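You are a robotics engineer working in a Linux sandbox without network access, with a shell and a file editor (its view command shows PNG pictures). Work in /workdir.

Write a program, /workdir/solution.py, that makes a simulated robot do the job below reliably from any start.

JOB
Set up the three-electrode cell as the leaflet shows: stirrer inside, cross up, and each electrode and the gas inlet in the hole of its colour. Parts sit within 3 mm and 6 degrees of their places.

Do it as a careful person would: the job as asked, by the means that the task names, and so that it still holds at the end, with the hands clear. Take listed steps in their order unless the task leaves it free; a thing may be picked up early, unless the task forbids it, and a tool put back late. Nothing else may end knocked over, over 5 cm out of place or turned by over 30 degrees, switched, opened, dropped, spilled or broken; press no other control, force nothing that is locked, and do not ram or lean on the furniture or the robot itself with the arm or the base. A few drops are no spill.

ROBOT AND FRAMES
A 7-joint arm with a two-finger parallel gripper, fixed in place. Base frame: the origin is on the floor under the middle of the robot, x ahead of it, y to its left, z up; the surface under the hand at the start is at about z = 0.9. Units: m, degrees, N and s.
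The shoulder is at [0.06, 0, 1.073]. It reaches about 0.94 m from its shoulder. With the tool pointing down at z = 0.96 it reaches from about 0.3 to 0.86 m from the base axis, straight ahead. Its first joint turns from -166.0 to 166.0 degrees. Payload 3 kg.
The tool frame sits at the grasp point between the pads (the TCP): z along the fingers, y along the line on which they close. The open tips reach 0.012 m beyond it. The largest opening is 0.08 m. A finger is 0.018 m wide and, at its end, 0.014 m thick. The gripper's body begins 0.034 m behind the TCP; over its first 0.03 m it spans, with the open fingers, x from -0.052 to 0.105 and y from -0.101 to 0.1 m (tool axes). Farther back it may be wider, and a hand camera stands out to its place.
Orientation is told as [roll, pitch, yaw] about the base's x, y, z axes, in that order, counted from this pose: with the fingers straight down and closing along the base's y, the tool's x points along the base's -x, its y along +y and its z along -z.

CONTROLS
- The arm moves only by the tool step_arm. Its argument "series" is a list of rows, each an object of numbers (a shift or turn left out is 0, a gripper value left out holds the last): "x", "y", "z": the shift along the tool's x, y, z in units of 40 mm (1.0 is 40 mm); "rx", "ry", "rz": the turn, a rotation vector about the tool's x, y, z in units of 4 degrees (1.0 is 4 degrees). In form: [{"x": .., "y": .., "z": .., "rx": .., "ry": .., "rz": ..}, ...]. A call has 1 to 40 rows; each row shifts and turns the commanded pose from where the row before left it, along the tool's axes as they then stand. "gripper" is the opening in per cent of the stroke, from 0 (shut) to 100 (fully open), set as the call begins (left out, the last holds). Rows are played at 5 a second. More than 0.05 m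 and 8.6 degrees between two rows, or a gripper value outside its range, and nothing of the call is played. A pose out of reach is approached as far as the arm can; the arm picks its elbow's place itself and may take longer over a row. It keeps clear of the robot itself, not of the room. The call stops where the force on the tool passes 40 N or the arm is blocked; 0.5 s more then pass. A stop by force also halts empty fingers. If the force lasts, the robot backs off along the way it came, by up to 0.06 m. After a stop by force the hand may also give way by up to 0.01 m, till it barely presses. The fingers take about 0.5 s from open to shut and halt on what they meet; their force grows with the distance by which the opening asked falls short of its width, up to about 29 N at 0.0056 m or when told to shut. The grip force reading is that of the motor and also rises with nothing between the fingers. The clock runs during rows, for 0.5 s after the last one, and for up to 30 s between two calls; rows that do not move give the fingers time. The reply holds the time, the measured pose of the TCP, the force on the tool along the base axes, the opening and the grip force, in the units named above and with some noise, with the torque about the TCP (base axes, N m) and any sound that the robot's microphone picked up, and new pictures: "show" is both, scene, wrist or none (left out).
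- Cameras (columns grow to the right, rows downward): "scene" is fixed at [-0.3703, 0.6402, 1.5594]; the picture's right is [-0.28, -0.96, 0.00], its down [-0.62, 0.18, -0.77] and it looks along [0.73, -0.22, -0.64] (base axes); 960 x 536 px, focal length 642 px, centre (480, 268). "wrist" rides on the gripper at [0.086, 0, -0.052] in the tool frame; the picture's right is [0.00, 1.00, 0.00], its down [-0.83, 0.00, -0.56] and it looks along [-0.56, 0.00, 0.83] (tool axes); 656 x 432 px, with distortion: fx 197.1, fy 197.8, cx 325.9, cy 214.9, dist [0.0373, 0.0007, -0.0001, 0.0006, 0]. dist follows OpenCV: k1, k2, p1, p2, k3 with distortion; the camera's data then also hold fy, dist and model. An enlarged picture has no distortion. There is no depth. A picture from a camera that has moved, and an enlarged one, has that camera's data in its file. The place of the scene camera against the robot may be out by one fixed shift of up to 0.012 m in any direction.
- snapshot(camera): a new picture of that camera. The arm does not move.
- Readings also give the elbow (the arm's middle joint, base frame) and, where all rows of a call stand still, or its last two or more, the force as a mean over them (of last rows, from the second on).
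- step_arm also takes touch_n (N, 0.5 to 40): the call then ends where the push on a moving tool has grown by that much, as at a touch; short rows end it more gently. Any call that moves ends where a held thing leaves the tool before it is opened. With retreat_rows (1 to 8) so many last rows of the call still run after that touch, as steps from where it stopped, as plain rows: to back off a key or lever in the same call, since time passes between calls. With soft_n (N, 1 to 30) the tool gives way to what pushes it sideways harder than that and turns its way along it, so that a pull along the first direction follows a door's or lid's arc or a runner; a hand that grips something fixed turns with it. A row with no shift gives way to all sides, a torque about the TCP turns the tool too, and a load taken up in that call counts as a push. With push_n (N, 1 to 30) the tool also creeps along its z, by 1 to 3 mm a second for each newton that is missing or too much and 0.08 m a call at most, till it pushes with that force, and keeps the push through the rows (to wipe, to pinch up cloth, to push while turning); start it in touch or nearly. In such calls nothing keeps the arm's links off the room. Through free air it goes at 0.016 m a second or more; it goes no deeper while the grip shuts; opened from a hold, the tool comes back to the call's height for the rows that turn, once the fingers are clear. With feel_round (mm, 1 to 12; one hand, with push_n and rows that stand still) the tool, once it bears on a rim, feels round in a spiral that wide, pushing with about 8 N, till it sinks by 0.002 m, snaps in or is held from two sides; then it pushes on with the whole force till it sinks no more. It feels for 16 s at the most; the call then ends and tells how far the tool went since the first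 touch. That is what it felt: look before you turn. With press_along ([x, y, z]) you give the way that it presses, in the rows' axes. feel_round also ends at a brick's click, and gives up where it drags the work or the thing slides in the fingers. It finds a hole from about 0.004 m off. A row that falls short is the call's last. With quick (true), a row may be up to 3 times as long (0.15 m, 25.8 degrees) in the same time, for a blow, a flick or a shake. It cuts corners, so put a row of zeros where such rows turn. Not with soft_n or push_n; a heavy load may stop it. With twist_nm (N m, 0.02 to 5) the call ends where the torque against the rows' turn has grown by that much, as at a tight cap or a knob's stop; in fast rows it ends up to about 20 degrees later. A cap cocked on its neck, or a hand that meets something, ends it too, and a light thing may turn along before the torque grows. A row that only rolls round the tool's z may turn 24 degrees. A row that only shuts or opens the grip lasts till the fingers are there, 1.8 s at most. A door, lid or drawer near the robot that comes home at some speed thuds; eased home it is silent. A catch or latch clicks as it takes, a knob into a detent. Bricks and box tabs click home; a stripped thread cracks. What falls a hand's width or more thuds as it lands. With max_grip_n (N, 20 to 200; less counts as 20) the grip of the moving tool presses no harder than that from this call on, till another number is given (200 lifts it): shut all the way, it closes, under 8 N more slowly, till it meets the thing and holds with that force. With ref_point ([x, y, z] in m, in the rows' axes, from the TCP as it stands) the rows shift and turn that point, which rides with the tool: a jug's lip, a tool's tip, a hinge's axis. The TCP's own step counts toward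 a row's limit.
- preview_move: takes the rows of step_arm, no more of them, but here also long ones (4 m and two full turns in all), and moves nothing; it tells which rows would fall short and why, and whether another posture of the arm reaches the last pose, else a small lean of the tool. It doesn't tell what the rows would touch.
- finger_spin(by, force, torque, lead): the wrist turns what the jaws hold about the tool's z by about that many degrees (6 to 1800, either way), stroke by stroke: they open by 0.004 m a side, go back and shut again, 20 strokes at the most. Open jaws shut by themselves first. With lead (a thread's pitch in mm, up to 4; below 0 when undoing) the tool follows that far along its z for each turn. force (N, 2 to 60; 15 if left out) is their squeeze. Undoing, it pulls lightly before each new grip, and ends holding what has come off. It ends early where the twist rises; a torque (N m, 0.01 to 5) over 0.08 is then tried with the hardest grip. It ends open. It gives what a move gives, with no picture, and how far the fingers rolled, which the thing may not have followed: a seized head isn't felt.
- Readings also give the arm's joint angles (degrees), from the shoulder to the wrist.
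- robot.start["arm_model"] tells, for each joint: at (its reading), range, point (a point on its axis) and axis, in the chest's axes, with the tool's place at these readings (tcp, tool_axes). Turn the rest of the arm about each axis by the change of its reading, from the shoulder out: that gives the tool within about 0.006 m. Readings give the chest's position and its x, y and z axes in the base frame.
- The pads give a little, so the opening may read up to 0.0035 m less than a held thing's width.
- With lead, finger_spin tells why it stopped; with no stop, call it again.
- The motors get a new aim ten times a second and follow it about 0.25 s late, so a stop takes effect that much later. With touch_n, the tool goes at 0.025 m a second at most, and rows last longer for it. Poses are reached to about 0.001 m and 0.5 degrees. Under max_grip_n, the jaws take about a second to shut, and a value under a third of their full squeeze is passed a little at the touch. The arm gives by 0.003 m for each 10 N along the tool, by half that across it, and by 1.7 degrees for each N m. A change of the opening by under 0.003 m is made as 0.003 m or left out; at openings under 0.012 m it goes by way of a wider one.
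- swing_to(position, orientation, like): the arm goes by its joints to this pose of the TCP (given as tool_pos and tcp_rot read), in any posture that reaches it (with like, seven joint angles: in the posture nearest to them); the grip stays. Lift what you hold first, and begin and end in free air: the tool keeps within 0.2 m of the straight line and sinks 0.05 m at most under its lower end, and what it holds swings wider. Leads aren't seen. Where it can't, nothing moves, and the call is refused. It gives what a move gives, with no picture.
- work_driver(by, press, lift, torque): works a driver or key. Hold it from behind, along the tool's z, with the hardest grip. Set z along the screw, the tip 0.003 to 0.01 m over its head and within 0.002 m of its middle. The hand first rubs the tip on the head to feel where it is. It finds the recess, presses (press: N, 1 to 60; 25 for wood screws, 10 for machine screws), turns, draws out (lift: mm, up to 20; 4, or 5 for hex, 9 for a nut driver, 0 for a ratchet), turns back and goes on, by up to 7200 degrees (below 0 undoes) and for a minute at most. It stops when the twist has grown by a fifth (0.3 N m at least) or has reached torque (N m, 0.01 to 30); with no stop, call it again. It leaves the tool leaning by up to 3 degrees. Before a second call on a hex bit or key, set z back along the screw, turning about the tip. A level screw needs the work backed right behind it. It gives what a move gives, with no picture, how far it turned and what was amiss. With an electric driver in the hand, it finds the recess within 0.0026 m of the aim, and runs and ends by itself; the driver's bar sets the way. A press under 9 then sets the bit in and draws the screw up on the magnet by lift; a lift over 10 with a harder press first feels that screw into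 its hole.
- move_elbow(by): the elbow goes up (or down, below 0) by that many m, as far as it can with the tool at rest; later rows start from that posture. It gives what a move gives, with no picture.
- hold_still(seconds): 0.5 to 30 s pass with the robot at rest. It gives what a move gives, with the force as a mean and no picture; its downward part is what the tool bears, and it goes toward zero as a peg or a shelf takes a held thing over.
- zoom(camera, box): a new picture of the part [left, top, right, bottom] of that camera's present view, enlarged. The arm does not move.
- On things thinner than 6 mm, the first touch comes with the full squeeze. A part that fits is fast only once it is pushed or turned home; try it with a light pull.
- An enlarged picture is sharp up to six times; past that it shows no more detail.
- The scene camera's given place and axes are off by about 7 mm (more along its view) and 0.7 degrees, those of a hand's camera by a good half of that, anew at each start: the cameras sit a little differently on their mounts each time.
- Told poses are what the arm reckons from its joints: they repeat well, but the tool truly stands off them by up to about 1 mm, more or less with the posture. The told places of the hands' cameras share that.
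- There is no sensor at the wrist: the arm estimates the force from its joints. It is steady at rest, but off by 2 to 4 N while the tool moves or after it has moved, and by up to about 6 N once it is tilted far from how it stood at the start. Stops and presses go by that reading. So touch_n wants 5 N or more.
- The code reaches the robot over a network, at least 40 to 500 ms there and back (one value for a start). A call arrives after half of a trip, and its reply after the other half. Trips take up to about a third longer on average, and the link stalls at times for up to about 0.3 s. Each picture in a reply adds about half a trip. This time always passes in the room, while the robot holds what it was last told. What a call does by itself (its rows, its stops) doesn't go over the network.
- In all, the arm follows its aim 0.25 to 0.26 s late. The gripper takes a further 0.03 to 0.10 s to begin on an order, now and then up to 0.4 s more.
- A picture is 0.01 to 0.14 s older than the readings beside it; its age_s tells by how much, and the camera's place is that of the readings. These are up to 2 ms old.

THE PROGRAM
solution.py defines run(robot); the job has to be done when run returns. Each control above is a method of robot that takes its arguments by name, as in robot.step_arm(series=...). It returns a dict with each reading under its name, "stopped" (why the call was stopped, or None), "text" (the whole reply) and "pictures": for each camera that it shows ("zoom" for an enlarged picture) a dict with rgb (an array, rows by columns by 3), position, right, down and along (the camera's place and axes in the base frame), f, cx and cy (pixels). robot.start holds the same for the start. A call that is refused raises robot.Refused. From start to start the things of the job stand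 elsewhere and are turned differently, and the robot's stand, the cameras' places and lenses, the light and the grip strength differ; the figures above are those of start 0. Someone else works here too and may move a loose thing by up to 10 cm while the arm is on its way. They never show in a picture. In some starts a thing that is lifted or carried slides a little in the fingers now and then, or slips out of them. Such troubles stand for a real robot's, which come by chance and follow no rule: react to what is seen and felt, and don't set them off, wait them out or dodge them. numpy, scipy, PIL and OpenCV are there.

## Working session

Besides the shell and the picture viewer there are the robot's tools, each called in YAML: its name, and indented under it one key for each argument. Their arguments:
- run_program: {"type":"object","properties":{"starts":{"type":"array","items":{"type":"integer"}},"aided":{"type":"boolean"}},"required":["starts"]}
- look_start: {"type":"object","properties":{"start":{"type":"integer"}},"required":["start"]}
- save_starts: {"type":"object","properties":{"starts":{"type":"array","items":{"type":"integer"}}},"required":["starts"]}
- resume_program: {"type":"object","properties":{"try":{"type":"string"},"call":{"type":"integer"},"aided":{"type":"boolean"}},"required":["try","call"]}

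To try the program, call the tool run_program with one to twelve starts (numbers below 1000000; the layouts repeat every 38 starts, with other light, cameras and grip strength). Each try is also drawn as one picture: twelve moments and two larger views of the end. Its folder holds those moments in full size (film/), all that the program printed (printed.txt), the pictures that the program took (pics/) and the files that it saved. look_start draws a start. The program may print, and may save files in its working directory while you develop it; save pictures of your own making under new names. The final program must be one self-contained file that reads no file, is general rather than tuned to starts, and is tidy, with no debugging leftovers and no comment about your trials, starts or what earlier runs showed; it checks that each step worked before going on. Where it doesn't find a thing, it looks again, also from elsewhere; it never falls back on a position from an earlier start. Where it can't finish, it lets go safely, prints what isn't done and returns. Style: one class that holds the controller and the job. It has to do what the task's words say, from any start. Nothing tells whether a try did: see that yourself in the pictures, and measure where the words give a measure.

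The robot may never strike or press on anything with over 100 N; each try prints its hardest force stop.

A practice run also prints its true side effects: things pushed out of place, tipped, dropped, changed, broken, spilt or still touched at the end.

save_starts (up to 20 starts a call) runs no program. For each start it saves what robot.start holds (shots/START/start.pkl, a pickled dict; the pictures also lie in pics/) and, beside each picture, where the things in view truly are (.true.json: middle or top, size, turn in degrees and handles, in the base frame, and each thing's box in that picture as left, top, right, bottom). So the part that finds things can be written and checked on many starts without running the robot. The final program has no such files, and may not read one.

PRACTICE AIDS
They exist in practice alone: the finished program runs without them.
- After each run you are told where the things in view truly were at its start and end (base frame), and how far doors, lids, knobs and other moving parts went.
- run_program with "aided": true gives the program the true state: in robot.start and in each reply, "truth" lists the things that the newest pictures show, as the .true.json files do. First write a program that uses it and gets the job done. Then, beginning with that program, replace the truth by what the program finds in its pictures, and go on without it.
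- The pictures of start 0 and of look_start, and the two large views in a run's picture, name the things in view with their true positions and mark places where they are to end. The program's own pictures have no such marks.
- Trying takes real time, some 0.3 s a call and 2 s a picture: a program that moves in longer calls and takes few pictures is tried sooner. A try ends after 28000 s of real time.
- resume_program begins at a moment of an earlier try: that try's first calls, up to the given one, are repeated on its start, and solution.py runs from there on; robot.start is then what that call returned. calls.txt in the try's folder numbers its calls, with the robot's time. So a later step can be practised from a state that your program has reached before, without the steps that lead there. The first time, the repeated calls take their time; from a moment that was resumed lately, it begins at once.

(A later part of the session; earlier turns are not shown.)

View /tmp/m.png

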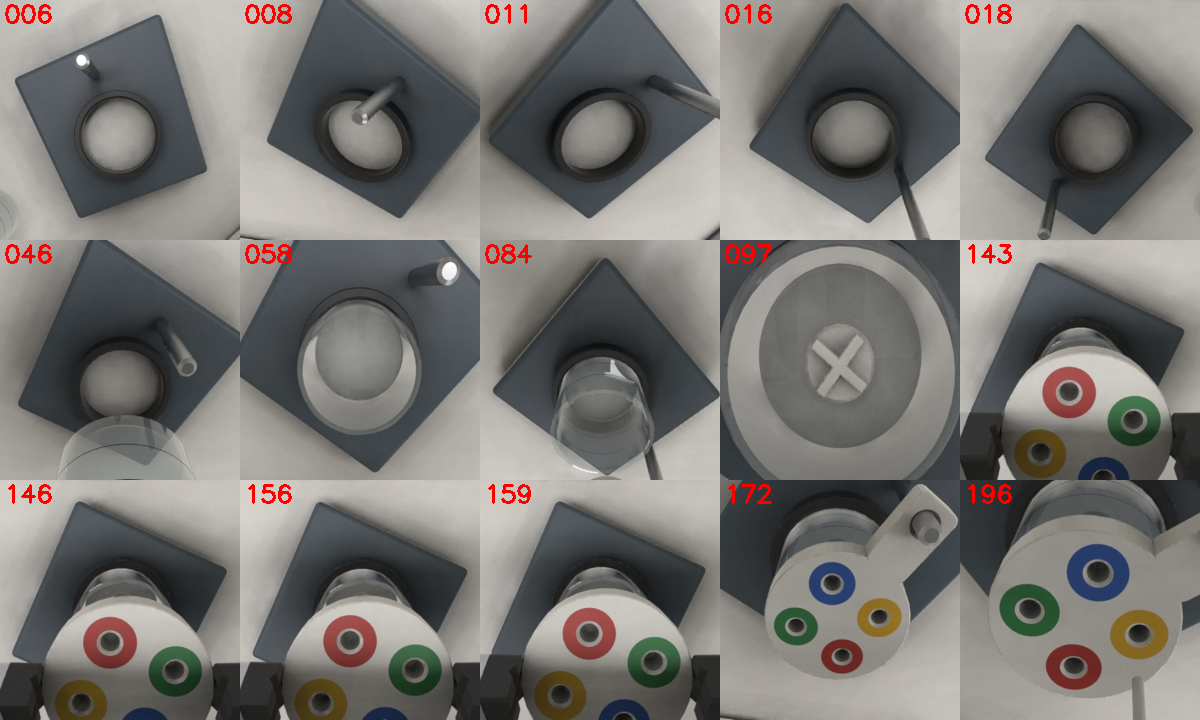

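```bash
cd /workdir && sed -n 1,520p solution.py
```

```text
"""Sets up the three-electrode cell as the leaflet shows.

Lengths are in mm and angles in degrees; a pose is a 4 x 4 matrix. Every thing is found and measured
with the wrist camera, by fitting the outlines of its known shape to the edges in the pictures.
"""
import itertools

import cv2
import numpy as np
from numpy.linalg import inv, norm
from scipy.ndimage import gaussian_filter1d, uniform_filter1d
from scipy.optimize import minimize
from scipy.spatial.transform import Rotation

BENCH_Z = 900.0
WRIST_REACH = 714.0
SHOULDER = np.array([60.0, 0.0, 1073.0])
FINGERS_DOWN = np.diag([-1.0, 1.0, -1.0, 1.0])

# Frames: the stand's lies under the middle of its ring with y towards the rod, the lid's under its
# plug with y towards the tab, an electrode's under its cap, the leaflet's in its printed face.
PLATE_TOP, RING_FLOOR, GLASS_FLOOR, LID_SEAT, LID_TOP = 28.0, 30.0, 4.0, 83.0, 19.0
HOLDER_TOP, LID_REST_TOP, LID_REST_SIZE = 60.0, 6.0, (84.0, 150.0)
HOLES = {"yellow": (12, 12), "blue": (-12, 12), "red": (12, -12), "green": (-12, -12)}
STEPS = {"glass": "stand", "stirrer": "glass", "lid": "stirrer", **dict.fromkeys(HOLES, "lid")}
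TITLES = {"stand": "stand", "glass": "glass", "stirrer": "stirrer", "lid": "lid", "yellow": "gas inlet",
          "blue": "reference electrode", "red": "counter electrode", "green": "working electrode"}

# Solids as (half width, half depth, corner radius, y of the middle, lowest z, highest z).
ELECTRODE = ((0, 0, 6, 0, 0, 24), (0, 0, 2.5, 0, 24, 34), (0, 0, 3, 0, -46, 0))
SOLIDS = {
    "stand": ((62, 65, 0, 7, 0, 28), (0, 0, 35.2, 0, 28, 44), (0, 0, 4, 50, 28, 114)),
    "glass": ((0, 0, 29, 0, 0, 60),),
    "stirrer": ((0, 0, 11, 0, 0, 13),),
    "lid": ((0, 0, 29.5, 0, 0, 19), (8.5, 15, 0, 44, 7, 19)),
    "holder": ((88, 34, 0, 0, 0, 10), (84, 17, 0, 0, 0, 60)),
    "leaflet": ((214, 156, 0, 152, -200, 5),),
    **{colour: ELECTRODE for colour in HOLES},
}

# Brightness of the leaflet's face in squares of 20 mm, from its top row down.
LEAFLET_LEAN = 62.0
LEAFLET_PRINT = (
    "878887777878899999999", "899987899778998789988", "999988999889987889888",
    "999899977998778998799", "985689966886666897699", "955538766675665786668",
    "843368655775776665568", "998798987886666788788", "788887888889999877778",
    "998898988989769844546", "998899966988557833535", "997788866885443634535",
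    "966568655573334734535", "865578655688757833335", "887788877778888777777",
)

# For each kind of outline, the mix of red, green and blue that is higher on its left side.
MIXES = {
    "light": (1 / 3, 1 / 3, 1 / 3), "dark": (-1 / 3, -1 / 3, -1 / 3),
    "either": (1 / 3, 1 / 3, 1 / 3), "line": (1 / 3, 1 / 3, 1 / 3),
    "red": (1, -0.5, -0.5), "green": (-0.7, 1, -0.3), "blue": (-0.7, -0.3, 1), "yellow": (0.6, 0.4, -1),
}
HUES = {"red": 0, "yellow": 46, "green": 135, "blue": 220}

# The share of a thing's outlines that has to lie on edges for it to count as seen.
LEAST_SHARE = {"stand": 0.5, "glass": 0.42, "stirrer": 0.6, "lid": 0.5, **dict.fromkeys(HOLES, 0.5)}

# Places to look for the stand from, as (angle aside, distance from the shoulder).
LOOKOUTS = ((0, 400), (0, 330), (25, 370), (-25, 370), (55, 400), (-55, 400))

# Where a thing may be, as (height over the bench, lying): first as it is laid out, then after a fall.
LEVELS = {
    "stand": ((0, False),),
    "glass": ((0, False), (RING_FLOOR, False), (0, True), (PLATE_TOP, True)),
    "stirrer": ((0, False), (RING_FLOOR + GLASS_FLOOR, False), (PLATE_TOP, False)),
    "lid": ((0, False), (LID_SEAT, False), (PLATE_TOP, False)),
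    **dict.fromkeys(HOLES, ((HOLDER_TOP, False), (LID_SEAT + LID_TOP, False), (0, True), (PLATE_TOP, True),
                            (HOLDER_TOP, True))),
}

# For each part: height of the finger tips in its frame, its width between the pads, the opening
# before the grip, the opening that lets it go, and how far above its place it first meets anything.
GRIPS = {
    "glass": (38.0, 57.4, 80, 72, 15),
    "stirrer": (9.3, 15.4, 30, 19.4, 32),
    "lid": (8.5, 58.4, 80, 70, 25),
    **{colour: (4.0, 11.2, 30, 20, 46) for colour in HOLES},
}
# How far the fingers may slant from a part's axis when they take it, and when they put it in its place.
SLANTS = {"glass": (52, 54), "stirrer": (45, 8), "lid": (45, 33), **dict.fromkeys(HOLES, (52, 57))}
# The point of a part that first meets its seat, where that is not the middle of its foot.
LEADS = {"lid": (0, 50, 7), **dict.fromkeys(HOLES, (0, 0, -46))}
HOVERS = {"glass": 95.0, "stirrer": 65.0, "lid": 48.0}
STIRRER_FALL = 29.5
HOVER = 70.0
TOUCH_N = 7.0
TRIES = 12


def frame(place=(0, 0, 0), yaw=0.0, turn=(0, 0, 0)):
    """The pose at a place, turned by yaw about z and then by the rotation vector turn."""
    pose = np.eye(4)
    spin = Rotation.from_rotvec([turn, (0, 0, yaw)], degrees=True).as_matrix()
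    pose[:3, :3], pose[:3, 3] = spin[0] @ spin[1], place
    return pose


def apply(pose, points):
    return np.asarray(points, float) @ pose[:3, :3].T + pose[:3, 3]


def shifted(pose, shift):
    return frame(shift) @ pose


def turn_of(pose):
    return Rotation.from_matrix(pose[:3, :3]).as_rotvec(degrees=True)


def bearing(vector):
    return float(np.degrees(np.arctan2(vector[1], vector[0])))


def heading(angle):
    return np.array([np.cos(np.radians(angle)), np.sin(np.radians(angle)), 0.0])


def lean_of(pose):
    return float(np.degrees(np.arccos(np.clip(pose[2, 2], -1, 1))))


def middle_of(name, pose):
    return apply(pose, (0, 0, SOLIDS[name][0][5] / 2))


def is_lying(pose):
    return lean_of(pose) > 45


def is_leaning(name, pose):
    return name == "stirrer" and lean_of(pose) > 12


def half_height(name, pose):
    _, _, radius, _, _, high = SOLIDS[name][0]
    return radius if is_lying(pose) else high / 2


def laid(name, place, yaw):
    """The pose of a part that lies on its side with its middle over a place."""
    _, _, radius, _, _, high = SOLIDS[name][0]
    return frame(np.add(place, (0, 0, radius)), yaw) @ frame(turn=(0, 90, 0)) @ frame((0, 0, -high / 2))


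def tipped(name, pose, lean, way):
    """An upright part at the yaw of a pose, tipped by lean about the middle of its top."""
    top = np.array([0, 0, SOLIDS[name][0][5]])
    return frame(apply(pose, top), bearing(pose[:3, 0]), lean * heading(way)) @ frame(-top)


def shape_of(name, pose):
    return "lying " + name if name in ("glass", *HOLES) and is_lying(pose) else name


def arc(radius, z, first=0.0, last=360.0, middle=(0, 0), count=48):
    angles = np.radians(first + (last - first) * (np.arange(count) + 0.5) / count)
    return np.c_[radius * np.cos(angles), radius * np.sin(angles), 0 * angles] + (*middle, z)


def line(start, end, count=16):
    return np.linspace(np.array(start, float), np.array(end, float), count)


def skin(x, y, z, pitch):
    """Points all over the surface of the box with these ranges."""
    ticks = [np.linspace(low, high, int(np.ceil((high - low) / pitch)) + 1) for low, high in (x, y, z)]
    points = np.stack(np.meshgrid(*ticks), axis=-1).reshape(-1, 3)
    return points[((points == points.min(0)) | (points == points.max(0))).any(1)]


class CellBuilder:
    """The controller of the arm and the job of setting up the cell."""

    def __init__(self, robot):
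        self.robot = robot
        self.tool, self.gap = np.eye(4), 80.0
        self.read(robot.start)
        self.lens = robot.start["pictures"]["wrist"]
        camera = np.eye(4)
        axes = np.column_stack([self.lens[axis] for axis in ("right", "down", "along")])
        camera[:3, :3] = Rotation.from_matrix(axes).as_matrix()
        camera[:3, 3] = 1000 * np.array(self.lens["position"])
        self.mount = inv(self.tool) @ camera
        self.finger = np.concatenate([skin((-9, 9), (0, 14), (-6, 12), 4.5),
                                      skin((-10, 10), (3, 20), (-15, -8), 7),
                                      skin((-10.5, 10.5), (3, 27), (-34, -20), 7)])
        self.body = np.concatenate([skin((-22, 22), (-101, 101), (-50, -34), 9),
                                    skin((-32, 32), (-103, 103), (-100, -58), 22),
                                    skin((-52, -28), (-20, 20), (-83, -46), 12),
                                    skin((75, 111), (-14, 14), (-82, -46), 10),
                                    *(arc(radius, z, count=20) for radius, z in
                                      ((90, -115), (90, -150), (50, -200), (50, -250), (50, -295)))])
        self.white = None
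        self.bench, self.rest = BENCH_Z, None
        self.calibrated, self.lookouts = False, itertools.cycle(LOOKOUTS)
        self.poses, self.slots, self.feet, self.overview, self.phantoms, self.done = {}, {}, [], [], [], []
        self.held, self.held_width, self.in_hand, self.sight_error = None, 0.0, np.eye(4), np.eye(4)
        self.picked_from, self.handled = np.eye(4), set()

    # ------------------------------------------------------------------ room and reach

    def hand_points(self, gap):
        """Points all over the fingers and the body of the hand, in the tool's frame."""
        finger = self.finger + (0, gap / 2, 0)
        return np.concatenate([finger, finger * (1, -1, 1), self.body])

    @staticmethod
    def thing_points(name):
        """Points all over a thing, in its own frame."""
        points = []
        for wide, deep, radius, middle, low, high in SOLIDS[name]:
            points.append(skin((-wide, wide), (middle - deep, middle + deep), (low, high), 6) if wide else
                          np.concatenate([arc(radius, z, count=int(6 + radius)) for z in
                                          np.linspace(low, high, 2 + int((high - low) / 10))]))
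        return np.concatenate(points)

    def distances(self, points, skip=()):
        """How far each point is from the known things."""
        least = np.full(len(points), np.inf)
        for name, pose in self.poses.items():
            if name not in skip:
                x, y, z = apply(inv(pose), points).T
                for wide, deep, radius, middle, low, high in SOLIDS[name]:
                    side = np.hypot(np.maximum(abs(x) - wide, 0), np.maximum(abs(y - middle) - deep, 0)) - radius
                    level = np.maximum(low - z, z - high)
                    least = np.minimum(least, np.hypot(np.maximum(side, 0), np.maximum(level, 0)))
        return least

    def within_work(self, points):
        """How far each point lies inside the patch of bench on which the things were found; below 0 outside it."""
        hull = cv2.convexHull(np.float32(self.feet))
        return np.array([cv2.pointPolygonTest(hull, tuple(point[:2]), True) for point in points])

    def off_rest(self, points):
        """The least distance from the lid's rest of those points that are too low to pass over it."""
        if self.rest is None:
            return np.inf
        pose, size = self.rest
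        low = apply(inv(pose), points[points[:, 2] < self.bench + LID_REST_TOP - 1.5])[:, :2]
        return norm(np.maximum(np.abs(low) - size / 2, 0), axis=1).min(initial=np.inf)

    @staticmethod
    def wrist(tool):
        """Where the arm's wrist joint stands for a pose of the tool."""
        flange = tool[:3, 3] - 207 * tool[:3, 2]
        outward = heading(bearing(flange - SHOULDER))
        outward -= tool[:3, 2] * (outward @ tool[:3, 2])
        return flange - 88 * outward / norm(outward)

    def room(self, tool, gap, near=(), load=None):
        """The least distance of the hand, the wrist and any load (points) from the known things.

        The fingers are free to come close to the things that are named as near.
        """
        fingers, body = np.split(apply(tool, self.hand_points(gap)), [2 * len(self.finger)])
        fingers = fingers if load is None else np.concatenate([fingers, apply(tool, load)])
        wrist = self.wrist(tool)
        forearm = wrist + np.outer((0, 0.15, 0.3), SHOULDER + (0, 0, 250) - wrist)
        distances = self.distances(np.concatenate([body, forearm]))
        return min(distances[:-3].min(), distances[-3:].min() - 75, self.distances(fingers, near).min(),
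                   body[:, 2].min() - self.bench - 5, wrist[2] - self.bench - 68)

    @staticmethod
    def posture(tool):
        """The tool's yaw, as the wrist counts it, and its tilt (a rotation vector) in the yawed axes."""
        axis = np.cross((0, 0, -1), tool[:3, 2])
        tilt = axis * np.degrees(np.arccos(np.clip(-tool[2, 2], -1, 1))) / max(norm(axis), 1e-9)
        azimuth = bearing(tool[:3, 3] - SHOULDER)
        yaw = bearing(-(frame(turn=-tilt) @ tool)[:3, 0])
        return azimuth + (yaw - azimuth + 134) % 360 - 134, apply(frame(yaw=-yaw), tilt)

    def roll(self, tool):
        """The yaw of the hand against the arm: at 0 the camera is on the robot's side."""
        return self.posture(tool)[0] - bearing(tool[:3, 3] - SHOULDER)

    def in_reach(self, tool):
        return (260 < norm(self.wrist(tool) - SHOULDER) < WRIST_REACH and norm(tool[:2, 3] - SHOULDER[:2]) > 280
                and -86 < self.roll(tool) < 187)

    def between(self, start, end, pace, turn=7.0):
        """Poses from after start up to end, no more than pace and turn apart."""
        (yaw_a, tilt_a), (yaw_b, tilt_b) = self.posture(start), self.posture(end)
        way = end[:3, 3] - start[:3, 3]
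        count = int(max(norm(way) / pace, (abs(yaw_b - yaw_a) + norm(tilt_b - tilt_a)) / turn)) + 1
        return [frame(start[:3, 3] + way * share, yaw_a + (yaw_b - yaw_a) * share)
                @ frame(turn=tilt_a + (tilt_b - tilt_a) * share) @ FINGERS_DOWN
                for share in np.arange(1, count + 1) / count]

    def route(self, goal):
        """Corners of the lowest way to a goal that stays in reach and keeps well clear of things.

        A load is carried low for as long as it can be, with room below it to slide in the fingers.
        """
        load, low_end = None, self.tool
        if self.held:
            points = apply(self.in_hand, self.thing_points(self.held))
            load = np.concatenate([points, points - 12 * self.tool[2, :3]])
            level = self.between(self.tool, shifted(goal, (0, 0, min(self.tool[2, 3] - goal[2, 3], 0))), 30)
            for tool in level:
                if (not self.in_reach(tool) or self.room(tool, self.gap, load=load) <= 25
                        or norm((tool - goal)[:2, 3]) <= 80):
                    break
                low_end = tool

        def raised(tool, z, back):
            inward = -heading(bearing(tool[:3, 3] - SHOULDER))
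            tool = shifted(tool, inward * back + (0, 0, max(z - tool[2, 3], 0)))
            for _ in range(25):
                if norm(self.wrist(tool) - SHOULDER) > WRIST_REACH:
                    tool = shifted(tool, inward * 10)
            return tool

        ends = [(tool[:2, 3], self.room(tool, self.gap, load=load) - 1.5) for tool in (self.tool, goal)]
        reach = max(norm(self.wrist(self.tool) - SHOULDER), WRIST_REACH) + 2
        best, best_slack = None, -12.0
        for z, back in itertools.product((0, 1010, 1050, 1090, 1130, 1180, 1250), (0, 70)):
            corners = [low_end, raised(low_end, z, back), raised(goal, z, back), goal]
            slack = np.inf
            for start, end in zip([self.tool, *corners], corners):
                for tool in self.between(start, end, 12, 6):
                    if slack > best_slack:
                        room = self.room(tool, self.gap, load=load)
                        wanted = min(20, *(least + norm(tool[:2, 3] - place) / 4 for place, least in ends))
                        slack = min(slack, room - wanted if room > min(wanted, 1.0) else -np.inf,
                                    reach - norm(self.wrist(tool) - SHOULDER))
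            if slack >= 0:
                return corners
            if slack > best_slack:
                best, best_slack = corners, slack
        if best is None:
            raise RuntimeError("no clear way for the arm")
        return best

    # ------------------------------------------------------------------ moving

    def read(self, reply):
        """Takes the tool's pose and the opening from a reply."""
        self.tool = np.eye(4)
        self.tool[:3, :3] = Rotation.from_euler("xyz", reply["tcp_rot"], degrees=True).as_matrix()
        self.tool[:3, 3] = 1000 * np.array(reply["tool_pos"])
        self.tool = self.tool @ FINGERS_DOWN
        self.gap = 1000 * reply["grip_width"]
        return reply

    def rows(self, path):
        """The rows that take the tool along a path of poses."""
        rows = []
        for start, end in zip([self.tool, *path], path):
            step = inv(start) @ end
            values = (*(step[:3, 3] / 40), *(turn_of(step) / 4))
            rows.append(dict(zip(("x", "y", "z", "rx", "ry", "rz"), map(float, values))))
        return rows

    def play(self, rows, **options):
        """Plays rows; returns whether the arm was stopped. Raises if a held thing has left the hand."""
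        for first in range(0, len(rows), 40):
            reply = self.read(self.robot.step_arm(series=rows[first:first + 40], **options))
            if self.held and (self.gap < self.held_width - 3 or reply["finger_force"] < 2):
                name, self.held = self.held, None
                raise RuntimeError(f"the {TITLES[name]} slipped out of the fingers")
            if reply["stopped"]:
                return True
        return False

    def glide(self, corners, pace, **options):
        """Moves in straight lines through the corners; returns whether the arm was stopped."""
        path = []
        for start, end in zip([self.tool, *corners], corners):
            if norm(end - start) > 1e-6:
                path += self.between(start, end, pace) + [end]
        return self.play(self.rows(path or corners), **options)

    def travel(self, goal):
        """Goes to a goal by a clear way."""
        stopped = self.glide(self.route(goal), 30 if self.held else 42)
        if stopped or norm(self.tool[:3, 3] - goal[:3, 3]) > 8:
            raise RuntimeError("the arm did not get where it was sent")

    def feel(self, goal, stages, paces, lead=(0, 0, 0)):
        """Shifts the tool towards a goal, up to a touch; returns whether it touched.

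        It stops at each of the stages (shifts from the goal) to work off its error, which it
        counts at the leading point of the tool frame.
        """
        for stage, pace in zip(stages, paces):
            way = apply(goal, lead) + stage - apply(self.tool, lead)
            if self.glide([shifted(self.tool, way)], pace, touch_n=TOUCH_N):
                return True
        return False

    def set_gap(self, gap):
        self.play([{"z": 0.0}] * 4, gripper=float(gap / 0.8))

    def withdraw(self, by):
        """Goes straight up, or back along the fingers where that is out of reach."""
        up = shifted(self.tool, (0, 0, by))
        self.glide([up if self.in_reach(up) else self.tool @ frame((0, 0, -by))], 12)

    # ------------------------------------------------------------------ pictures

    def picture(self, low=(0, 0), high=(1, 1)):
        """An undistorted view of a part of the wrist camera's field, given in shares of it."""
        size = np.array(self.lens["rgb"].shape[1::-1], float)
        box = [float(value) for value in (*(size * low), *(size * high))]
        return self.develop(self.robot.zoom(camera="wrist", box=box)["pictures"]["zoom"])

    def picture_of(self, pose, half, low, high):
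        """An enlarged view that takes in a cylinder round the z axis of a pose."""
        points = np.concatenate([arc(half, z, count=12) for z in (low, high)])
        rays = apply(inv(self.tool @ self.mount) @ pose, points)
        rays = rays[:, :2] / np.maximum(rays[:, 2:], 1.0)
        rays *= 1 + self.lens["dist"][0] * np.minimum((rays ** 2).sum(1, keepdims=True), 4)
        pixels = rays * self.lens["f"] + (self.lens["cx"], self.lens["cy"])
        shares = np.clip(pixels / self.lens["rgb"].shape[1::-1], 0, 1)
        span = np.clip(1.08 * np.ptp(shares, axis=0).max(), 0.2, 1)
        corner = np.clip((shares.min(0) + shares.max(0) - span) / 2, 0, 1 - span)
        return self.picture(corner, corner + span)

    def develop(self, shot):
        """Turns a picture into a view, in whose colours the bench is about (1, 1, 1)."""
        rgb = cv2.GaussianBlur(np.asarray(shot["rgb"], np.float32), (0, 0), 0.8)
        if self.white is None:
            grey = rgb.mean(2)
            self.white = np.median(rgb[grey >= np.percentile(grey, 60)], axis=0)
        rgb /= self.white
        rgb /= np.percentile(rgb.mean(2), 88)
        lens = np.array([[shot["f"], 0, shot["cx"] - 0.5], [0, shot["f"], shot["cy"] - 0.5], [0, 0, 1]])
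        free = np.ones(rgb.shape[:2], np.float32)
        hand = apply(inv(self.mount), self.hand_points(self.gap))
        for point in hand[(hand[:, 2] > 25) & (norm(hand[:, :2], axis=1) < 3 * hand[:, 2])]:
            middle = (lens @ point / point[2])[:2].astype(int)
            cv2.circle(free, tuple(middle.tolist()), int(4.5 * shot["f"] / point[2]), 0, -1)
        return {"rgb": rgb, "free": free, "lens": lens, "tool": self.tool.copy()}

    def eye(self, view):
        return (view["tool"] @ self.mount)[:3, 3]

    def project(self, view, points, mount=None):
        camera = view["tool"] @ (self.mount if mount is None else mount)
        rays = (points - camera[:3, 3]) @ camera[:3, :3] @ view["lens"].T
        return rays[..., :2] / np.maximum(rays[..., 2:], 1.0)

    def top_view(self, view, z, middle, half, step=1.0):
        """The level z as seen from above (x to the right, y downward), and where it is in view."""
        size = (int(2 * half / step) + 1,) * 2
        camera = view["tool"] @ self.mount
        corner = np.array([middle[0] - half, middle[1] - half, z]) - camera[:3, 3]
        warp = view["lens"] @ camera[:3, :3].T @ np.c_[(step, 0, 0), (0, step, 0), corner]
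        shrink = step * view["lens"][0, 0] / norm(corner + (half, half, 0))
        source = cv2.GaussianBlur(view["rgb"], (0, 0), max(shrink / 2.5, 0.1))
        flags = cv2.WARP_INVERSE_MAP | cv2.INTER_LINEAR
        return (cv2.warpPerspective(source, warp, size, flags=flags, borderMode=cv2.BORDER_REPLICATE),
                cv2.warpPerspective(view["free"], warp, size, flags=flags) > 0.99)

    # ------------------------------------------------------------------ fitting shapes to edges

    @staticmethod
    def outlines(name, eye):
        """The outlines of a thing, in its own frame, as (kind, points[, which of them show])."""
        near = bearing(eye)

        def sides(kind, radius, low, high):
            swing = np.degrees(np.arccos(min(radius / max(norm(eye[:2]), 1e-6), 1.0)))
            right, left = radius * heading(near + swing), radius * heading(near - swing)
            return [(kind, line(right + (0, 0, low), right + (0, 0, high))),
                    (kind, line(left + (0, 0, high), left + (0, 0, low)))]

        def through(points, radius, z):
            crossing = points + (eye - points) * (z - points[:, 2:]) / (eye[2] - points[:, 2:])
            return norm(crossing[:, :2], axis=1) < radius

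        if name == "stand":
            floor, lip = arc(29.3, RING_FLOOR), arc(29.2, 41.7)
            found = [("light", floor, through(floor, 28.4, 41.7)),
                     ("light", lip, through(lip, 28.5, RING_FLOOR))]
            corners = np.array([(61.5, -57.5, 28), (61.5, 71.4, 28), (-61.5, 71.4, 28), (-61.5, -57.5, 28)])
            return found + [("dark", line(start, end, 28)[3:-3])
                            for start, end in zip(corners, np.roll(corners, -1, axis=0))
                            if np.cross(end - start, eye - start)[2] > 0]
        if name == "glass":
            return [("line", arc(29.1, 22.6)), ("line", arc(29.1, 40.8)),
                    ("either", arc(28.9, 59, near + 90, near + 270, count=24)),
                    ("either", arc(26.4, 59, near - 70, near + 70, count=20)),
                    ("either", arc(28.9, 1.6, near - 70, near + 70, count=20)), *sides("either", 28.7, 4, 56)]
        if name == "lying glass":
            arcs = (("line", 29.1, 22.6, 0), ("line", 29.1, 40.8, 0),
                    ("either", 28.9, 1.4, 180 * (eye[2] < 0)), ("either", 28.9, 59.5, 180 * (eye[2] > 60)))
            return [*((kind, arc(radius, z, near + far - 70, near + far + 70, count=28))
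                      for kind, radius, z, far in arcs), *sides("either", 28.9, 4, 56)]
        if name == "seated glass":
            return [("light", arc(29, 60, near + 75, near + 285))]
        if name == "stirrer":
            rib = (line((3.5, -1.5, 13), (9, -1.5, 13), 6), line((9, 1.5, 13), (3.5, 1.5, 13), 6))
            found = [("light", apply(frame(yaw=yaw), side)) for yaw in range(0, 360, 90) for side in rib]
            return found + [("light", arc(11, 8.3, near - 70, near + 70, count=14))]
        if name == "lid":
            return [(colour, arc(8.85, LID_TOP, middle=hole, count=32)) for colour, hole in HOLES.items()]
        colour = name.split()[-1]
        if name == colour:
            return [*sides(colour, 6, 2, 22), (colour, arc(6, 0.5, near - 70, near + 70, count=12)),
                    (colour, arc(6, 23, near + 105, near + 255, count=12))]
        found = []
        for z, sense, face_shows in ((0.1, 1, eye[2] < 0), (23.9, -1, eye[2] > 24)):
            start, way = near + 180 * face_shows, sense * (-1 if face_shows else 1)
            found += [(colour, arc(5.5, z, first, first + 40, count=12)[::way])
                      for first in (start - 63, start + 23)]
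        if name.startswith("lying"):
            found += sides(colour, 6, 2, 22) + sides("either", 3, -17, -2)
            found += sides("either", 1.5 if colour == "yellow" else 3, -41, -22)
        return found

    def edges(self, view, name, pose, mount, reach):
        """For points along a thing's outlines: the edge found across each, within reach of it."""
        eye = apply(inv(pose), (view["tool"] @ mount)[:3, 3])
        width = max(reach * view["lens"][0, 0] / norm(eye), 2.5)
        pitch = max(0.5, width / 16)
```

```bash
cd /workdir && sed -n 520,1000p solution.py
```

```text
        pitch = max(0.5, width / 16)
        steps = np.arange(-int(width / pitch) - 5, int(width / pitch) + 6) * pitch
        found = []
        for kind, points, *shows in self.outlines(name, eye):
            pixels = self.project(view, apply(pose, points), mount)
            along = np.gradient(pixels, axis=0)
            left = along[:, ::-1] * (1, -1) / (norm(along, axis=1, keepdims=True) + 1e-9)
            grid = np.float32(pixels[:, None] + left[:, None] * steps[:, None])
            strip = cv2.remap(view["rgb"], grid[..., 0], grid[..., 1], cv2.INTER_LINEAR,
                              borderMode=cv2.BORDER_REPLICATE) @ np.array(MIXES[kind])
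            strip = gaussian_filter1d(uniform_filter1d(strip, 3, axis=0), 0.8, axis=1)
            if kind == "line":
                strength = (strip[:, :-8] + strip[:, 8:]) / 2 - strip[:, 4:-4]
            else:
                strength = strip[:, 5:-3] - strip[:, 3:-5]
                strength = np.abs(strength) if kind == "either" else strength
            offsets = steps[4:-4]
            best = (strength / (1 + (offsets / width) ** 2))[:, 1:-1].argmax(1) + 1
            before, peak, after = (strength[np.arange(len(best)), best + k] for k in (-1, 0, 1))
            bend = np.minimum(before - 2 * peak + after, -1e-9)
            offset = offsets[best] + pitch * np.clip((before - after) / bend / 2, -1, 1)
            keep = ((pixels > 2) & (pixels < np.array(view["free"].shape[::-1]) - 3)).all(1)
            keep &= shows[0] if shows else True
            found.append(np.c_[points, left, pixels + left * offset[:, None], offset, peak > 0.004][keep])
        return np.concatenate(found), width

    def share(self, view, name, pose, mount, within=0.32):
        """The share of a thing's outlines that lies on edges of a view."""
        marks, width = self.edges(view, name, pose, mount, 5 * within)
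        hits = (np.abs(marks[:, 7]) < max(0.8, width / 5)) & (marks[:, 8] > 0)
        return hits.sum() / max(len(hits), 40)

    def fit(self, name, pose, views, spread, reach=4.0, pivot=None, mount_spread=(0,) * 6):
        """Moves a pose, by about spread along and round a pivot's axes, till the outlines lie on the edges.

        Returns the pose, the share of the outlines that found an edge in the poorest view, and the
        camera's mount, which moves too if it is given a spread.
        """
        pivot = frame(middle_of(name.split()[-1], pose)) if pivot is None else pivot
        local = inv(pivot) @ pose
        spread = np.array([*spread, *mount_spread], float)
        basis = np.diag(spread)[:, spread > 0]

        def moved(state):
            change = basis @ state
            return (pivot @ frame(change[:3], turn=change[3:6]) @ local,
                    self.mount @ frame(change[6:9], turn=change[9:]))

        def misses(state, marks):
            now, mount = moved(state)
            return np.concatenate([((self.project(view, apply(now, m[:, :3]), mount) - m[:, 5:7])
                                    * m[:, 3:5]).sum(1) for view, m in zip(views, marks)])

        state, unit = np.zeros(basis.shape[1]), np.eye(basis.shape[1])
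        for span in np.geomspace(reach, 0.6, 5):
            marks, widths = zip(*(self.edges(view, name, *moved(state), span) for view in views))
            sharp = np.concatenate([m[:, 8] for m in marks])
            scale = np.concatenate([np.full(len(m), width / 5) for m, width in zip(marks, widths)])
            miss = misses(state, marks)
            slopes = np.stack([(misses(state + 0.01 * d, marks) - miss) / 0.01 for d in unit], axis=1)
            step = np.zeros(len(state))
            for softness in (4, 2, 1, 1):
                weight = sharp / (1 + ((miss + slopes @ step) / scale / softness) ** 2) / (2 * scale) ** 2
                step = -np.linalg.solve(slopes.T @ (slopes * weight[:, None]) + unit,
                                        slopes.T @ (weight * miss) + state)
            state += step
        pose, mount = moved(state)
        return pose, min(self.share(view, name, pose, mount) for view in views), mount

    # ------------------------------------------------------------------ searching pictures

    @staticmethod
    def peaks(score, middle, half, floor, apart):
        """Place and index of the best maxima of a map that is laid out like a top view."""
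        score, step = np.array(score, np.float32), 2 * half / (len(score) - 1)
        for _ in range(24):
            _, highest, _, (column, row) = cv2.minMaxLoc(score)
            if highest < floor:
                return
            yield np.array([column, row]) * step + middle[:2] - half, (row, column)
            cv2.circle(score, (column, row), int(apart / step), -1.0, -1)

    def blobs(self, view, z, middle, half, colour):
        """Middle and long direction of each patch of a colour that is about the size of a cap or a ring."""
        rgb, seen = self.top_view(view, z, middle, half)
        hue, saturation, value = cv2.split(cv2.cvtColor(rgb, cv2.COLOR_RGB2HSV))
        mask = (np.abs((hue - HUES[colour] + 180) % 360 - 180) < (35 if colour == "green" else 18))
        vivid = (saturation > (0.48 if colour == "blue" else 0.36)) & (saturation * value > 0.09)
        mask &= seen & (vivid | (saturation * value > 0.17))
        _, labels, stats, middles = cv2.connectedComponentsWithStats(np.uint8(mask))
        for label in 1 + np.flatnonzero((stats[1:, 4] > 50) & (stats[1:, 4] < 900)):
            offsets = (np.argwhere(labels == label)[:, ::-1] - middles[label]) @ (1, 1j)
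            yield middles[label] + middle[:2] - half, np.angle((offsets ** 2).sum(), deg=True) / 2

    def edge_match(self, view, z, middle, half, kernels):
        """How well the edges in the level z match each kernel, which holds their doubled directions."""
        border = len(kernels[0]) // 2
        rgb, seen = self.top_view(view, z, middle, half + border)
        grey = cv2.GaussianBlur(rgb.mean(2), (0, 0), 0.6)
        gx, gy = (cv2.Sobel(grey, -1, *order, scale=1 / 8) for order in ((1, 0), (0, 1)))
        power, cosine, sine = (cv2.GaussianBlur(part, (0, 0), 1.0)
                               for part in (gx * gx + gy * gy, gx * gx - gy * gy, 2 * gx * gy))
        cosine, sine = (part * seen / (power + 0.005 ** 2) for part in (cosine, sine))
        return np.array([(cv2.filter2D(cosine, -1, kernel.real) + cv2.filter2D(sine, -1, kernel.imag))
                         / np.abs(kernel).sum() for kernel in kernels])[:, border:-border, border:-border]

    def guess_stand(self, view, z, middle, half):
        """The stand shows as a dark square."""
        rgb, seen = self.top_view(view, z + PLATE_TOP, middle, half + 100, 2.0)
        dark = np.float32((rgb.mean(2) < 0.47) & seen)
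        radius = np.hypot(*np.mgrid[-100:101:2, -100:101:2])
        plate, around = (radius > 37) & (radius < 55), (radius > 90) & (radius < 100)
        score = cv2.filter2D(dark, -1, plate / plate.sum() - 0.5 * around / around.sum())[50:-50, 50:-50]
        for place, (row, column) in self.peaks(cv2.GaussianBlur(score, (0, 0), 2), middle, half, 0.55, 50):
            rim = arc(73, 0)[:, :2]
            corners = dark[tuple(np.int32(rim[:, ::-1] / 2 + (row + 50, column + 50)).T)]
            yaw = np.angle((corners * (rim @ (1, 1j)) ** 4).sum(), deg=True) / 4 + 45
            for quarter in range(0, 360, 90):
                if "stand" not in self.poses or heading(yaw + quarter) @ self.poses["stand"][:3, 0] > 0.7:
                    yield frame((*place, z), yaw + quarter)

    def guess_glass(self, view, z, middle, half):
        """The glass shows as a stack of circles."""
        x, y = np.mgrid[-33:34, -33:34][::-1]
        score = 0.0
        for height, radius in ((0, 29), (22, 29), (40, 29), (60, 29), (60, 26.4)):
            ring = np.exp(-(np.hypot(x, y) - radius) ** 2 / 2 + 2j * np.arctan2(y, x))
            score = score + self.edge_match(view, z + height, middle, half, [ring])[0] / 5
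        for place, _ in self.peaks(score, middle, half, 0.22, 20):
            yield frame((*place, z))

    def guess_lying_glass(self, view, z, middle, half):
        """A lying glass looks different from place to place, so its outlines are matched tile by tile."""
        eye, yaws, count = self.eye(view), range(0, 180, 10), int(half / 50) + 1
        ticks, found = half * ((2 * np.arange(count) + 1) / count - 1), []
        for tile in middle[:2] + list(itertools.product(ticks, ticks)):
            if norm(tile - eye[:2]) < 1.5 * (eye[2] - z) and self.top_view(view, z + 29, tile, 50, 10)[1].any():
                kernels = np.zeros((len(yaws), 161, 161), complex)
                for kernel, yaw in zip(kernels, yaws):
                    pose = laid("glass", (*tile, z), yaw)
                    for _, points in self.outlines("lying glass", apply(inv(pose), eye)):
                        rays = apply(pose, points) - eye
                        flat = (eye + rays * (z + 29 - eye[2]) / rays[:, 2:])[:, :2] - tile
                        cells = np.int32(np.clip(flat[:, ::-1] + 80.5, 0, 160))
                        kernel[tuple(cells.T)] = -np.exp(2j * np.angle(np.gradient(flat @ (1, 1j))))
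                scores = self.edge_match(view, z + 29, tile, 50, kernels)
                for place, (row, column) in self.peaks(scores.max(0), tile, 50, 0.3, 6):
                    found.append((scores[:, row, column].max(), *place, yaws[scores[:, row, column].argmax()]))
        for (_, x, y, yaw), flip in itertools.product(sorted(found)[-40:], (0, 180)):
            yield laid("glass", (x, y, z), yaw + flip)

    def guess_stirrer(self, view, z, middle, half):
        """The stirrer shows as a light cross."""
        rgb, seen = self.top_view(view, z + 13, middle, half + 12, 0.75)
        grey, yaws, scores = rgb.mean(2), range(0, 90, 15), []
        x, y = 0.75 * np.mgrid[-16:17, -16:17][::-1]
        disc = np.float32(np.hypot(x, y) < 9.5)
        disc /= disc.sum()
        variance = cv2.filter2D(grey * grey, -1, disc) - cv2.filter2D(grey, -1, disc) ** 2
        for yaw in yaws:
            turned = (x + 1j * y) * np.exp(-1j * np.radians(yaw))
            cross = np.clip(2.5 - np.minimum(abs(turned.real), abs(turned.imag)), 0, 1.5)
            cross -= (cross * disc).sum()
            scores.append(cv2.filter2D(grey, -1, cross * disc / np.sqrt((cross ** 2 * disc).sum())))
        score = (np.max(scores, axis=0) * seen / np.sqrt(np.abs(variance) + 0.02 ** 2))[16:-16, 16:-16]
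        for place, (row, column) in self.peaks(np.float32(score), middle, half, 0.36, 5):
            yield frame((*place, z), yaws[np.argmax([s[row + 16, column + 16] for s in scores])])

    def guess_lid(self, view, z, middle, half):
        """The lid shows as coloured rings at the right distances from each other."""
        rings = [(complex(*HOLES[colour]), complex(*place)) for colour in HOLES
                 for place, _ in self.blobs(view, z + LID_TOP, middle, half + 28, colour)]
        found = []
        for (hole_a, ring_a), (hole_b, ring_b) in itertools.combinations(rings, 2):
            turn = (ring_a - ring_b) / (hole_a - hole_b) if hole_a != hole_b else 0
            origin = ring_a - turn * hole_a
            support = sum(abs(origin + turn * hole - ring) < 5 for hole, ring in rings)
            if 0.8 < abs(turn) < 1.25 and support >= 2 and all(abs(origin - old) > 10 for old in found):
                found.append(origin)
                yield frame((origin.real, origin.imag, z), np.angle(turn, deg=True))

    def guesses(self, name, view, z, lying, middle, half):
        """Rough poses of a thing that stands or lies at the level z, within half of a middle."""
        if name not in HOLES:
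            return list(getattr(self, f"guess_{'lying_' * lying}{name}")(view, z, middle, half))
        blobs = self.blobs(view, z + (6 if lying else 12), middle, half + 20, name)
        if lying:
            return [laid(name, (*place, z), yaw + turn) for place, yaw in blobs
                    for turn in (0, -8, 8, -16, 16, 180, 172, 188, 164, 196)]
        return [frame((*place, z)) for place, _ in blobs]

    def plausible(self, name, pose, view):
        """False for the leaflet's drawings, for hidden, empty or far places and for what would hang in the air."""
        place, eye = middle_of(name, pose), self.eye(view)
        if "leaflet" in self.poses:
            far, near = apply(inv(self.poses["leaflet"]), [place, eye])
            crossing = near + (far - near) * near[2] / (near[2] - far[2])
            if far[2] < 6 and abs(crossing[0]) < 210 and crossing[1] < 305:
                return False
        foot = place - (0, 0, half_height(name, pose))
        if foot[2] < self.bench + 15:
            hiding = {"stand", "lid"} if name == "glass" else {"stand"} - {name}
            if self.distances(line(foot, eye, 80), set(self.poses) - hiding).min() == 0:
                return False
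        elif name in self.handled and self.distances(foot[None], (name,))[0] > 6:
            return False
        if is_lying(pose) and self.distances(place[None], (name,))[0] == 0:
            return False
        if name in self.handled and not is_lying(pose) and self.within_work([place])[0] < -180:
            return False
        return (norm(place[:2] - SHOULDER[:2]) < 1020
                and all(other != name or norm(place - empty) > 15 for other, empty in self.phantoms))

    def best_fit(self, name, candidates):
        """Of pairs of a view and a rough pose, the pose that fits its view best, or None.

        A stirrer that fits poorly may lie on the lid's rest, or lean on its edge.
        """
        fits = []
        for view, guess in candidates:
            if self.plausible(name, guess, view):
                turns = name in ("stand", "stirrer") or is_lying(guess)
                spread = (6, 6, 4, 4, 4, 10) if name == "lid" else (6, 6, 0, 0, 0, 10 * turns)
                for reach in (3, 9) if name == "stand" else (3,):
                    pose, share, _ = self.fit(shape_of(name, guess), guess, [view], spread, reach)
                    fits.append((share, pose, view))
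        fits.sort(key=lambda fit: -fit[0])
        if name == "stirrer" and fits and fits[0][0] < 0.85:
            for (_, pose, view), way in itertools.product(fits[:4], range(0, 361, 60)):
                if pose[2, 3] < self.bench + 15:
                    guess = tipped(name, pose, 22 * (way > 0), way)
                    pose, share, _ = self.fit(name, guess, [view], (6, 6, 4, 8, 8, 10), 3)
                    fits.append((share - 0.06, pose, view))
        share, pose, _ = max(fits, key=lambda fit: fit[0], default=(0, None, None))
        return pose if share > LEAST_SHARE[name] else None

    def spot(self, name, views, levels, middle, half):
        """The pose of a thing, on one of the levels, in whichever of the views shows it best; or None."""
        candidates = [(view, guess) for view in views for height, lying in levels
                      for guess in self.guesses(name, view, self.bench + height, lying, middle, half)]
        return self.best_fit(name, candidates)

    def follow(self, name, views, half):
        """The pose of a known thing if the views show it within half of where it was, else None."""
        old = self.poses[name]
        middle = middle_of(name, old)
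        z = middle[2] - half_height(name, old)
        near = [(view, guess) for view in views * (name != "stand")
                for guess in self.guesses(name, view, z, is_lying(old), middle, half)]
        return self.best_fit(name, [(view, old) for view in views] + near)

    def find_rest(self, views, middle):
        """Takes the pose and size of the lid's rest, a low grey plate, from the views if they show it."""
        grey = np.zeros((441, 441), np.uint8)
        for view in views:
            rgb, seen = self.top_view(view, self.bench + LID_REST_TOP, middle, 440, 2.0)
            grey |= seen & (np.abs(rgb.mean(2) - 0.55) < 0.13)
        grey = cv2.morphologyEx(grey, cv2.MORPH_OPEN, np.ones((7, 7), np.uint8))
        for contour in cv2.findContours(grey, cv2.RETR_EXTERNAL, cv2.CHAIN_APPROX_SIMPLE)[0]:
            place, size, yaw = cv2.minAreaRect(np.float32(2 * contour + middle[:2] - 440))
            pose = frame((*place, self.bench), yaw)
            if (np.abs(np.sort(size) - LID_REST_SIZE).max() < 12 and cv2.contourArea(contour) > 1500
                    and self.distances(pose[None, :3, 3], STEPS)[0] > 30):
                self.rest = pose, np.array(size)

    def find_leaflet(self, view, middle):
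        """Takes the leaflet's pose from where its print matches the view best; returns whether it matches."""
        shades = np.array([[float(digit) for digit in row] for row in LEAFLET_PRINT]).ravel()
        x, y = np.meshgrid(np.arange(-200, 201, 20), np.arange(290, 0, -20))
        face = apply(frame(turn=(LEAFLET_LEAN, 0, 0)), np.c_[x.ravel(), y.ravel(), 0 * x.ravel()]) + (-2, 2.5, 0)
        grey = cv2.GaussianBlur(view["rgb"].mean(2), (0, 0), 3)
        layers = np.dstack([grey, view["free"]])

        def match(places, yaw):
            feet = np.c_[places, np.full(len(places), self.bench)]
            pixels = np.float32(self.project(view, apply(frame(yaw=yaw), face) + feet[:, None]))
            seen, weight = cv2.split(cv2.remap(layers, pixels[..., 0], pixels[..., 1], cv2.INTER_LINEAR))
            total = weight.sum(1, keepdims=True) + 1e-6
            a, b = (part - (part * weight).sum(1, keepdims=True) / total for part in (seen, shades))
            alike = (a * b * weight).sum(1) / np.sqrt((a * a * weight).sum(1) * (b * b * weight).sum(1) + 1e-6)
            return alike * np.minimum(total[:, 0] / 180, 1)

        places = middle[:2] + np.mgrid[-330:331:15, -330:331:15].reshape(2, -1).T
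        yaws = bearing(middle - SHOULDER) - 90 + np.arange(-70, 71, 5)
        scores = np.array([match(places, yaw) for yaw in yaws])
        row, column = np.unravel_index(scores.argmax(), scores.shape)
        first = np.array([*places[column], yaws[row]])
        result = minimize(lambda v: -match(v[None, :2], v[2])[0], first, method="Nelder-Mead",
                          options={"initial_simplex": first + np.r_[np.zeros((1, 3)), np.diag((8, 8, 3))],
                                   "xatol": 0.3})
        if -result.fun <= 0.65:
            return False
        self.poses["leaflet"] = frame((*result.x[:2], self.bench), result.x[2]) @ frame(turn=(LEAFLET_LEAN, 0, 0))
        return True

    # ------------------------------------------------------------------ looking

    def aimed(self, eye, yaw, pitch):
        """The tool's pose that puts the camera at eye."""
        tool = frame(eye, yaw) @ frame(turn=(0, pitch, 0)) @ FINGERS_DOWN
        return tool @ frame(-self.mount[:3, 3])

    def go_to_see(self, point, distance, slant=30.0, apart=0.0):
        """Takes the camera to where it sees a point from about this distance and slant; returns whether it can.

        The new place is at least so far apart from the present one.
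        """
        azimuth, present = bearing(point - SHOULDER), (self.tool @ self.mount)[:3, 3]
        for further, flatter in ((0, 0), (40, 0), (40, 12), (100, 12), (130, 25), (200, 25)):
            for roll in (0, 45, -45, 90, -85, 135, 180):
                yaw, angle = azimuth + roll, np.radians(slant + flatter)
                ray = heading(yaw) * np.sin(angle) - (0, 0, np.cos(angle))
                eye = point - ray * (distance + further)
                tool = self.aimed(eye, yaw, min(0.0, 36 - slant - flatter))
                if (norm(eye - present) >= apart and self.in_reach(tool) and self.room(tool, self.gap) > 15
                        and self.distances(line(eye, point - 45 * ray, 30), ("glass",)).min() > 5):
                    self.travel(tool)
                    return True
        return False

    def overlook(self, azimuth, radius, pitch):
        """Takes the camera high over the bench."""
        eye = (SHOULDER + radius * heading(azimuth)) * (1, 1, 0) + (0, 0, self.bench + 430)
        self.travel(self.aimed(eye, azimuth, pitch))

    def find_stand(self):
        """Finds the leaflet and the stand, starting where the scene camera looks; returns the view of them."""
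        scene = self.robot.start["pictures"]["scene"]
        eye, ray = 1000 * np.array(scene["position"]), np.array(scene["along"])
        azimuth = bearing(eye + ray * (self.bench - eye[2]) / ray[2] - SHOULDER)
        self.poses.pop("stand", None)
        for aside, radius in itertools.islice(self.lookouts, len(LOOKOUTS)):
            self.overlook(azimuth + aside, radius, -10)
            view, middle = self.picture(), SHOULDER + 650 * heading(azimuth + aside)
            if self.find_leaflet(view, middle):
                stand = self.spot("stand", [view], LEVELS["stand"], middle, 400)
                if stand is not None:
                    self.poses["stand"] = stand
                    return view
        raise RuntimeError("the stand and the leaflet were not found")

    def vantages(self, point):
        """Poses of the tool that show a point from all round, each moved as little as reach and room ask."""
        azimuth = bearing(point - SHOULDER)
        changes = itertools.product((0, 30, 60, 90, 130, -30, -60), (0, 30, 60), (0, 12, 24, 36, -12, -24))
        changes = sorted(changes, key=lambda change: np.abs(change).sum())
        for roll, pitch, aside, height in ((-60, 15, 0, 180), (0, 0, 90, 170), (0, 0, -90, 170),
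                                           (0, -20, 0, 140), (90, 0, 0, 140), (180, 12, 0, 150)):
            for back, up, lean in changes:
                pivot = frame(point - back * heading(azimuth), azimuth) @ frame(turn=(0, -lean, 0))
                tool = pivot @ frame(yaw=roll) @ frame(turn=(0, pitch, 0)) @ frame((0, aside, height + up))
                tool = tool @ FINGERS_DOWN
                ray = apply(inv(tool @ self.mount), point)
                if ray[2] > 0.8 * norm(ray) and self.in_reach(tool) and self.room(tool, self.gap) > 15:
                    yield tool
                    break

    def calibrate(self):
        """Works out how the camera really sits on the hand, from views of the stand all round."""
        stand, views = self.poses["stand"], []
        for tool in self.vantages(apply(stand, (0, 0, RING_FLOOR))):
            self.travel(tool)
            views.append(self.picture_of(stand, 85, 0, 40))
        if len(views) < 4:
            raise RuntimeError("there is no room to look at the stand")
        fits, ring, plate = [], np.eye(4), frame((0, SOLIDS["stand"][0][3], 0))
        for _ in range(2):
            for quarter, pivot in [(0, ring), *itertools.product((90, 180, 270), (ring, plate))]:
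                pose, _, mount = self.fit("stand", stand @ pivot @ frame(yaw=quarter) @ inv(pivot), views,
                                          (8, 8, 0.5, 0, 0, 3), 12, mount_spread=(4, 4, 5, 0.4, 0.4, 0.4))
                fits.append(([self.share(view, "stand", pose, mount, 1.0) for view in views], pose, mount))
            shares, stand, mount = max(fits, key=lambda fit: sum(fit[0]))
        if min(shares) < 0.5 or np.mean(shares) < 0.78:
            raise RuntimeError("the views of the stand do not agree")
        self.poses["stand"], self.mount, self.bench, self.calibrated = stand, mount, stand[2, 3], True

    def survey(self, needed):
        """Brings all poses up to date; looks from more places till the stand and a part are found."""
        azimuth = bearing(self.poses["stand"][:3, 3] - SHOULDER)
        missing = [name for name in ("stand", *STEPS) if name not in self.done and name != self.held]
        self.overview = []
        for aside, radius, pitch in ((0, 480, 3), (24, 500, 3), (-24, 500, 3), (8, 400, 15)):
            self.overlook(azimuth + aside, radius, pitch)
            views = [self.picture(corner, np.add(corner, 0.4))
                     for corner in itertools.product((0.14, 0.46), (0, 0.28))]
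            middle = SHOULDER + 640 * heading(azimuth + aside)
            self.overview += views
            for name in list(missing):
                pose = self.follow(name, views, 12) if name in self.poses else None
                if pose is None:
                    levels = LEVELS[name] if name in self.handled else LEVELS[name][:1]
                    pose = self.spot(name, views, levels, middle, 440)
                if pose is not None:
                    self.update(name, pose)
                    missing.remove(name)
            self.place_holder()
            self.find_rest(views, middle)
            self.feet += [pose[:2, 3] for name, pose in self.poses.items() if name not in self.handled]
            if "stand" not in missing and needed not in missing:
                return
        self.phantoms = []
        raise RuntimeError(f"the {TITLES['stand' if 'stand' in missing else needed]} was not found")

    def update(self, name, pose):
        """Takes a new pose for a thing; what sits on the stand goes along with it."""
        if name == "stand":
            for part in self.done:
                self.poses[part] = pose @ inv(self.poses[name]) @ self.poses[part]
        self.poses[name] = pose

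    def place_holder(self):
        """The holder stands under the row of electrodes that are still in it."""
        slots = {"blue": -60, "green": -20, "yellow": 20, "red": 60}
        known = [(slot, self.poses[name][:3, 3]) for name, slot in slots.items() if name in self.poses
                 and name not in self.handled]
        if len(known) > 1 or known and "holder" in self.poses:
            (first, start), (_, end) = known[0], known[-1]
            yaw = bearing(end - start if len(known) > 1 else self.poses["holder"][:3, 0])
            self.poses["holder"] = frame((*start[:2], self.bench), yaw) @ frame((-first, 0, 0))

    def close_view(self, name, pose, margin):
        wide, _, radius, _, _, high = SOLIDS[name][0]
        return self.picture_of(pose, 1.3 * wide + radius + margin, -18 * (name == self.held), high)

    def recheck(self, name, spread, margin=6.0):
        """Measures anew a thing that is in view from here."""
        view = self.close_view(name, self.poses[name], margin)
        fits = [self.fit(name, self.poses[name], [view], spread, reach) for reach in (3, 8)]
        pose, share, _ = max(fits, key=lambda fit: fit[1])
        if share < 0.27:
            raise RuntimeError(f"the {TITLES[name]} is not where it was")
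        self.update(name, pose)

    # ------------------------------------------------------------------ choosing grips

    def place_of(self, name):
        """Where a part belongs."""
        if name in HOLES:
            return self.poses["lid"] @ frame((*HOLES[name], LID_TOP))
        height = {"glass": 0, "stirrer": GLASS_FLOOR, "lid": LID_SEAT - RING_FLOOR}[name]
        return self.poses["stand"] @ frame((0, 0, RING_FLOOR + height))

    def placings(self, name, in_hand, places):
        """Those of the places that the hand can bring a part to, as (merit, place), the best first.

        A grip that is still to be made has to leave more room than one that has been made.
        """
        options, known = [], self.poses.pop(name, None)
        near = ("lid", "holder") if name in HOLES else ("glass",) * (name == "stirrer")
        for place in places:
            tool = place @ inv(in_hand)
            if self.in_reach(tool) and self.in_reach(shifted(tool, (0, 0, GRIPS[name][4] + 22))):
                room = self.room(tool, GRIPS[name][3], near)
                if room > (0.5 if in_hand is self.in_hand else 2.0):
                    options.append((min(room, 15) - abs(self.roll(tool) - 20) / 400, place))
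        if known is not None:
            self.poses[name] = known
        return sorted(options, key=lambda option: -option[0])

    def seatings(self, name, in_hand):
        """The placings that bring a part to where it belongs; the stirrer is let go above its place."""
        if 180 - lean_of(in_hand) > SLANTS[name][1]:
            return []
        place = shifted(self.place_of(name), (0, 0, STIRRER_FALL * (name == "stirrer")))
        yaws = range(0, 360, {"stirrer": 90, "lid": 360}.get(name, 5))
        return self.placings(name, in_hand, [place @ frame(yaw=yaw) for yaw in yaws])

    def floor_under(self, name, pose):
        return max(apply(pose, self.thing_points(name))[:, 2].min(), self.bench)

    def grips(self, name, pose, slant):
        """The grips at a slant to the part's axis that there is room for, as (merit, grip, opening).

        A grip is the tool's pose in the part's frame.
        """
        tips, width, opening, _, entry = GRIPS[name]
        yaws, lying, leaning = range(0, 360, 10), is_lying(pose), is_leaning(name, pose)
        if name == "stirrer":
            tips, opening, yaws = (1.5, 40, yaws) if slant else (tips, opening, range(45, 360, 90))
        if name == "lid":
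            yaws = [yaw for yaw in range(0, 360, 5) if 44 < yaw % 180 < 136]
```

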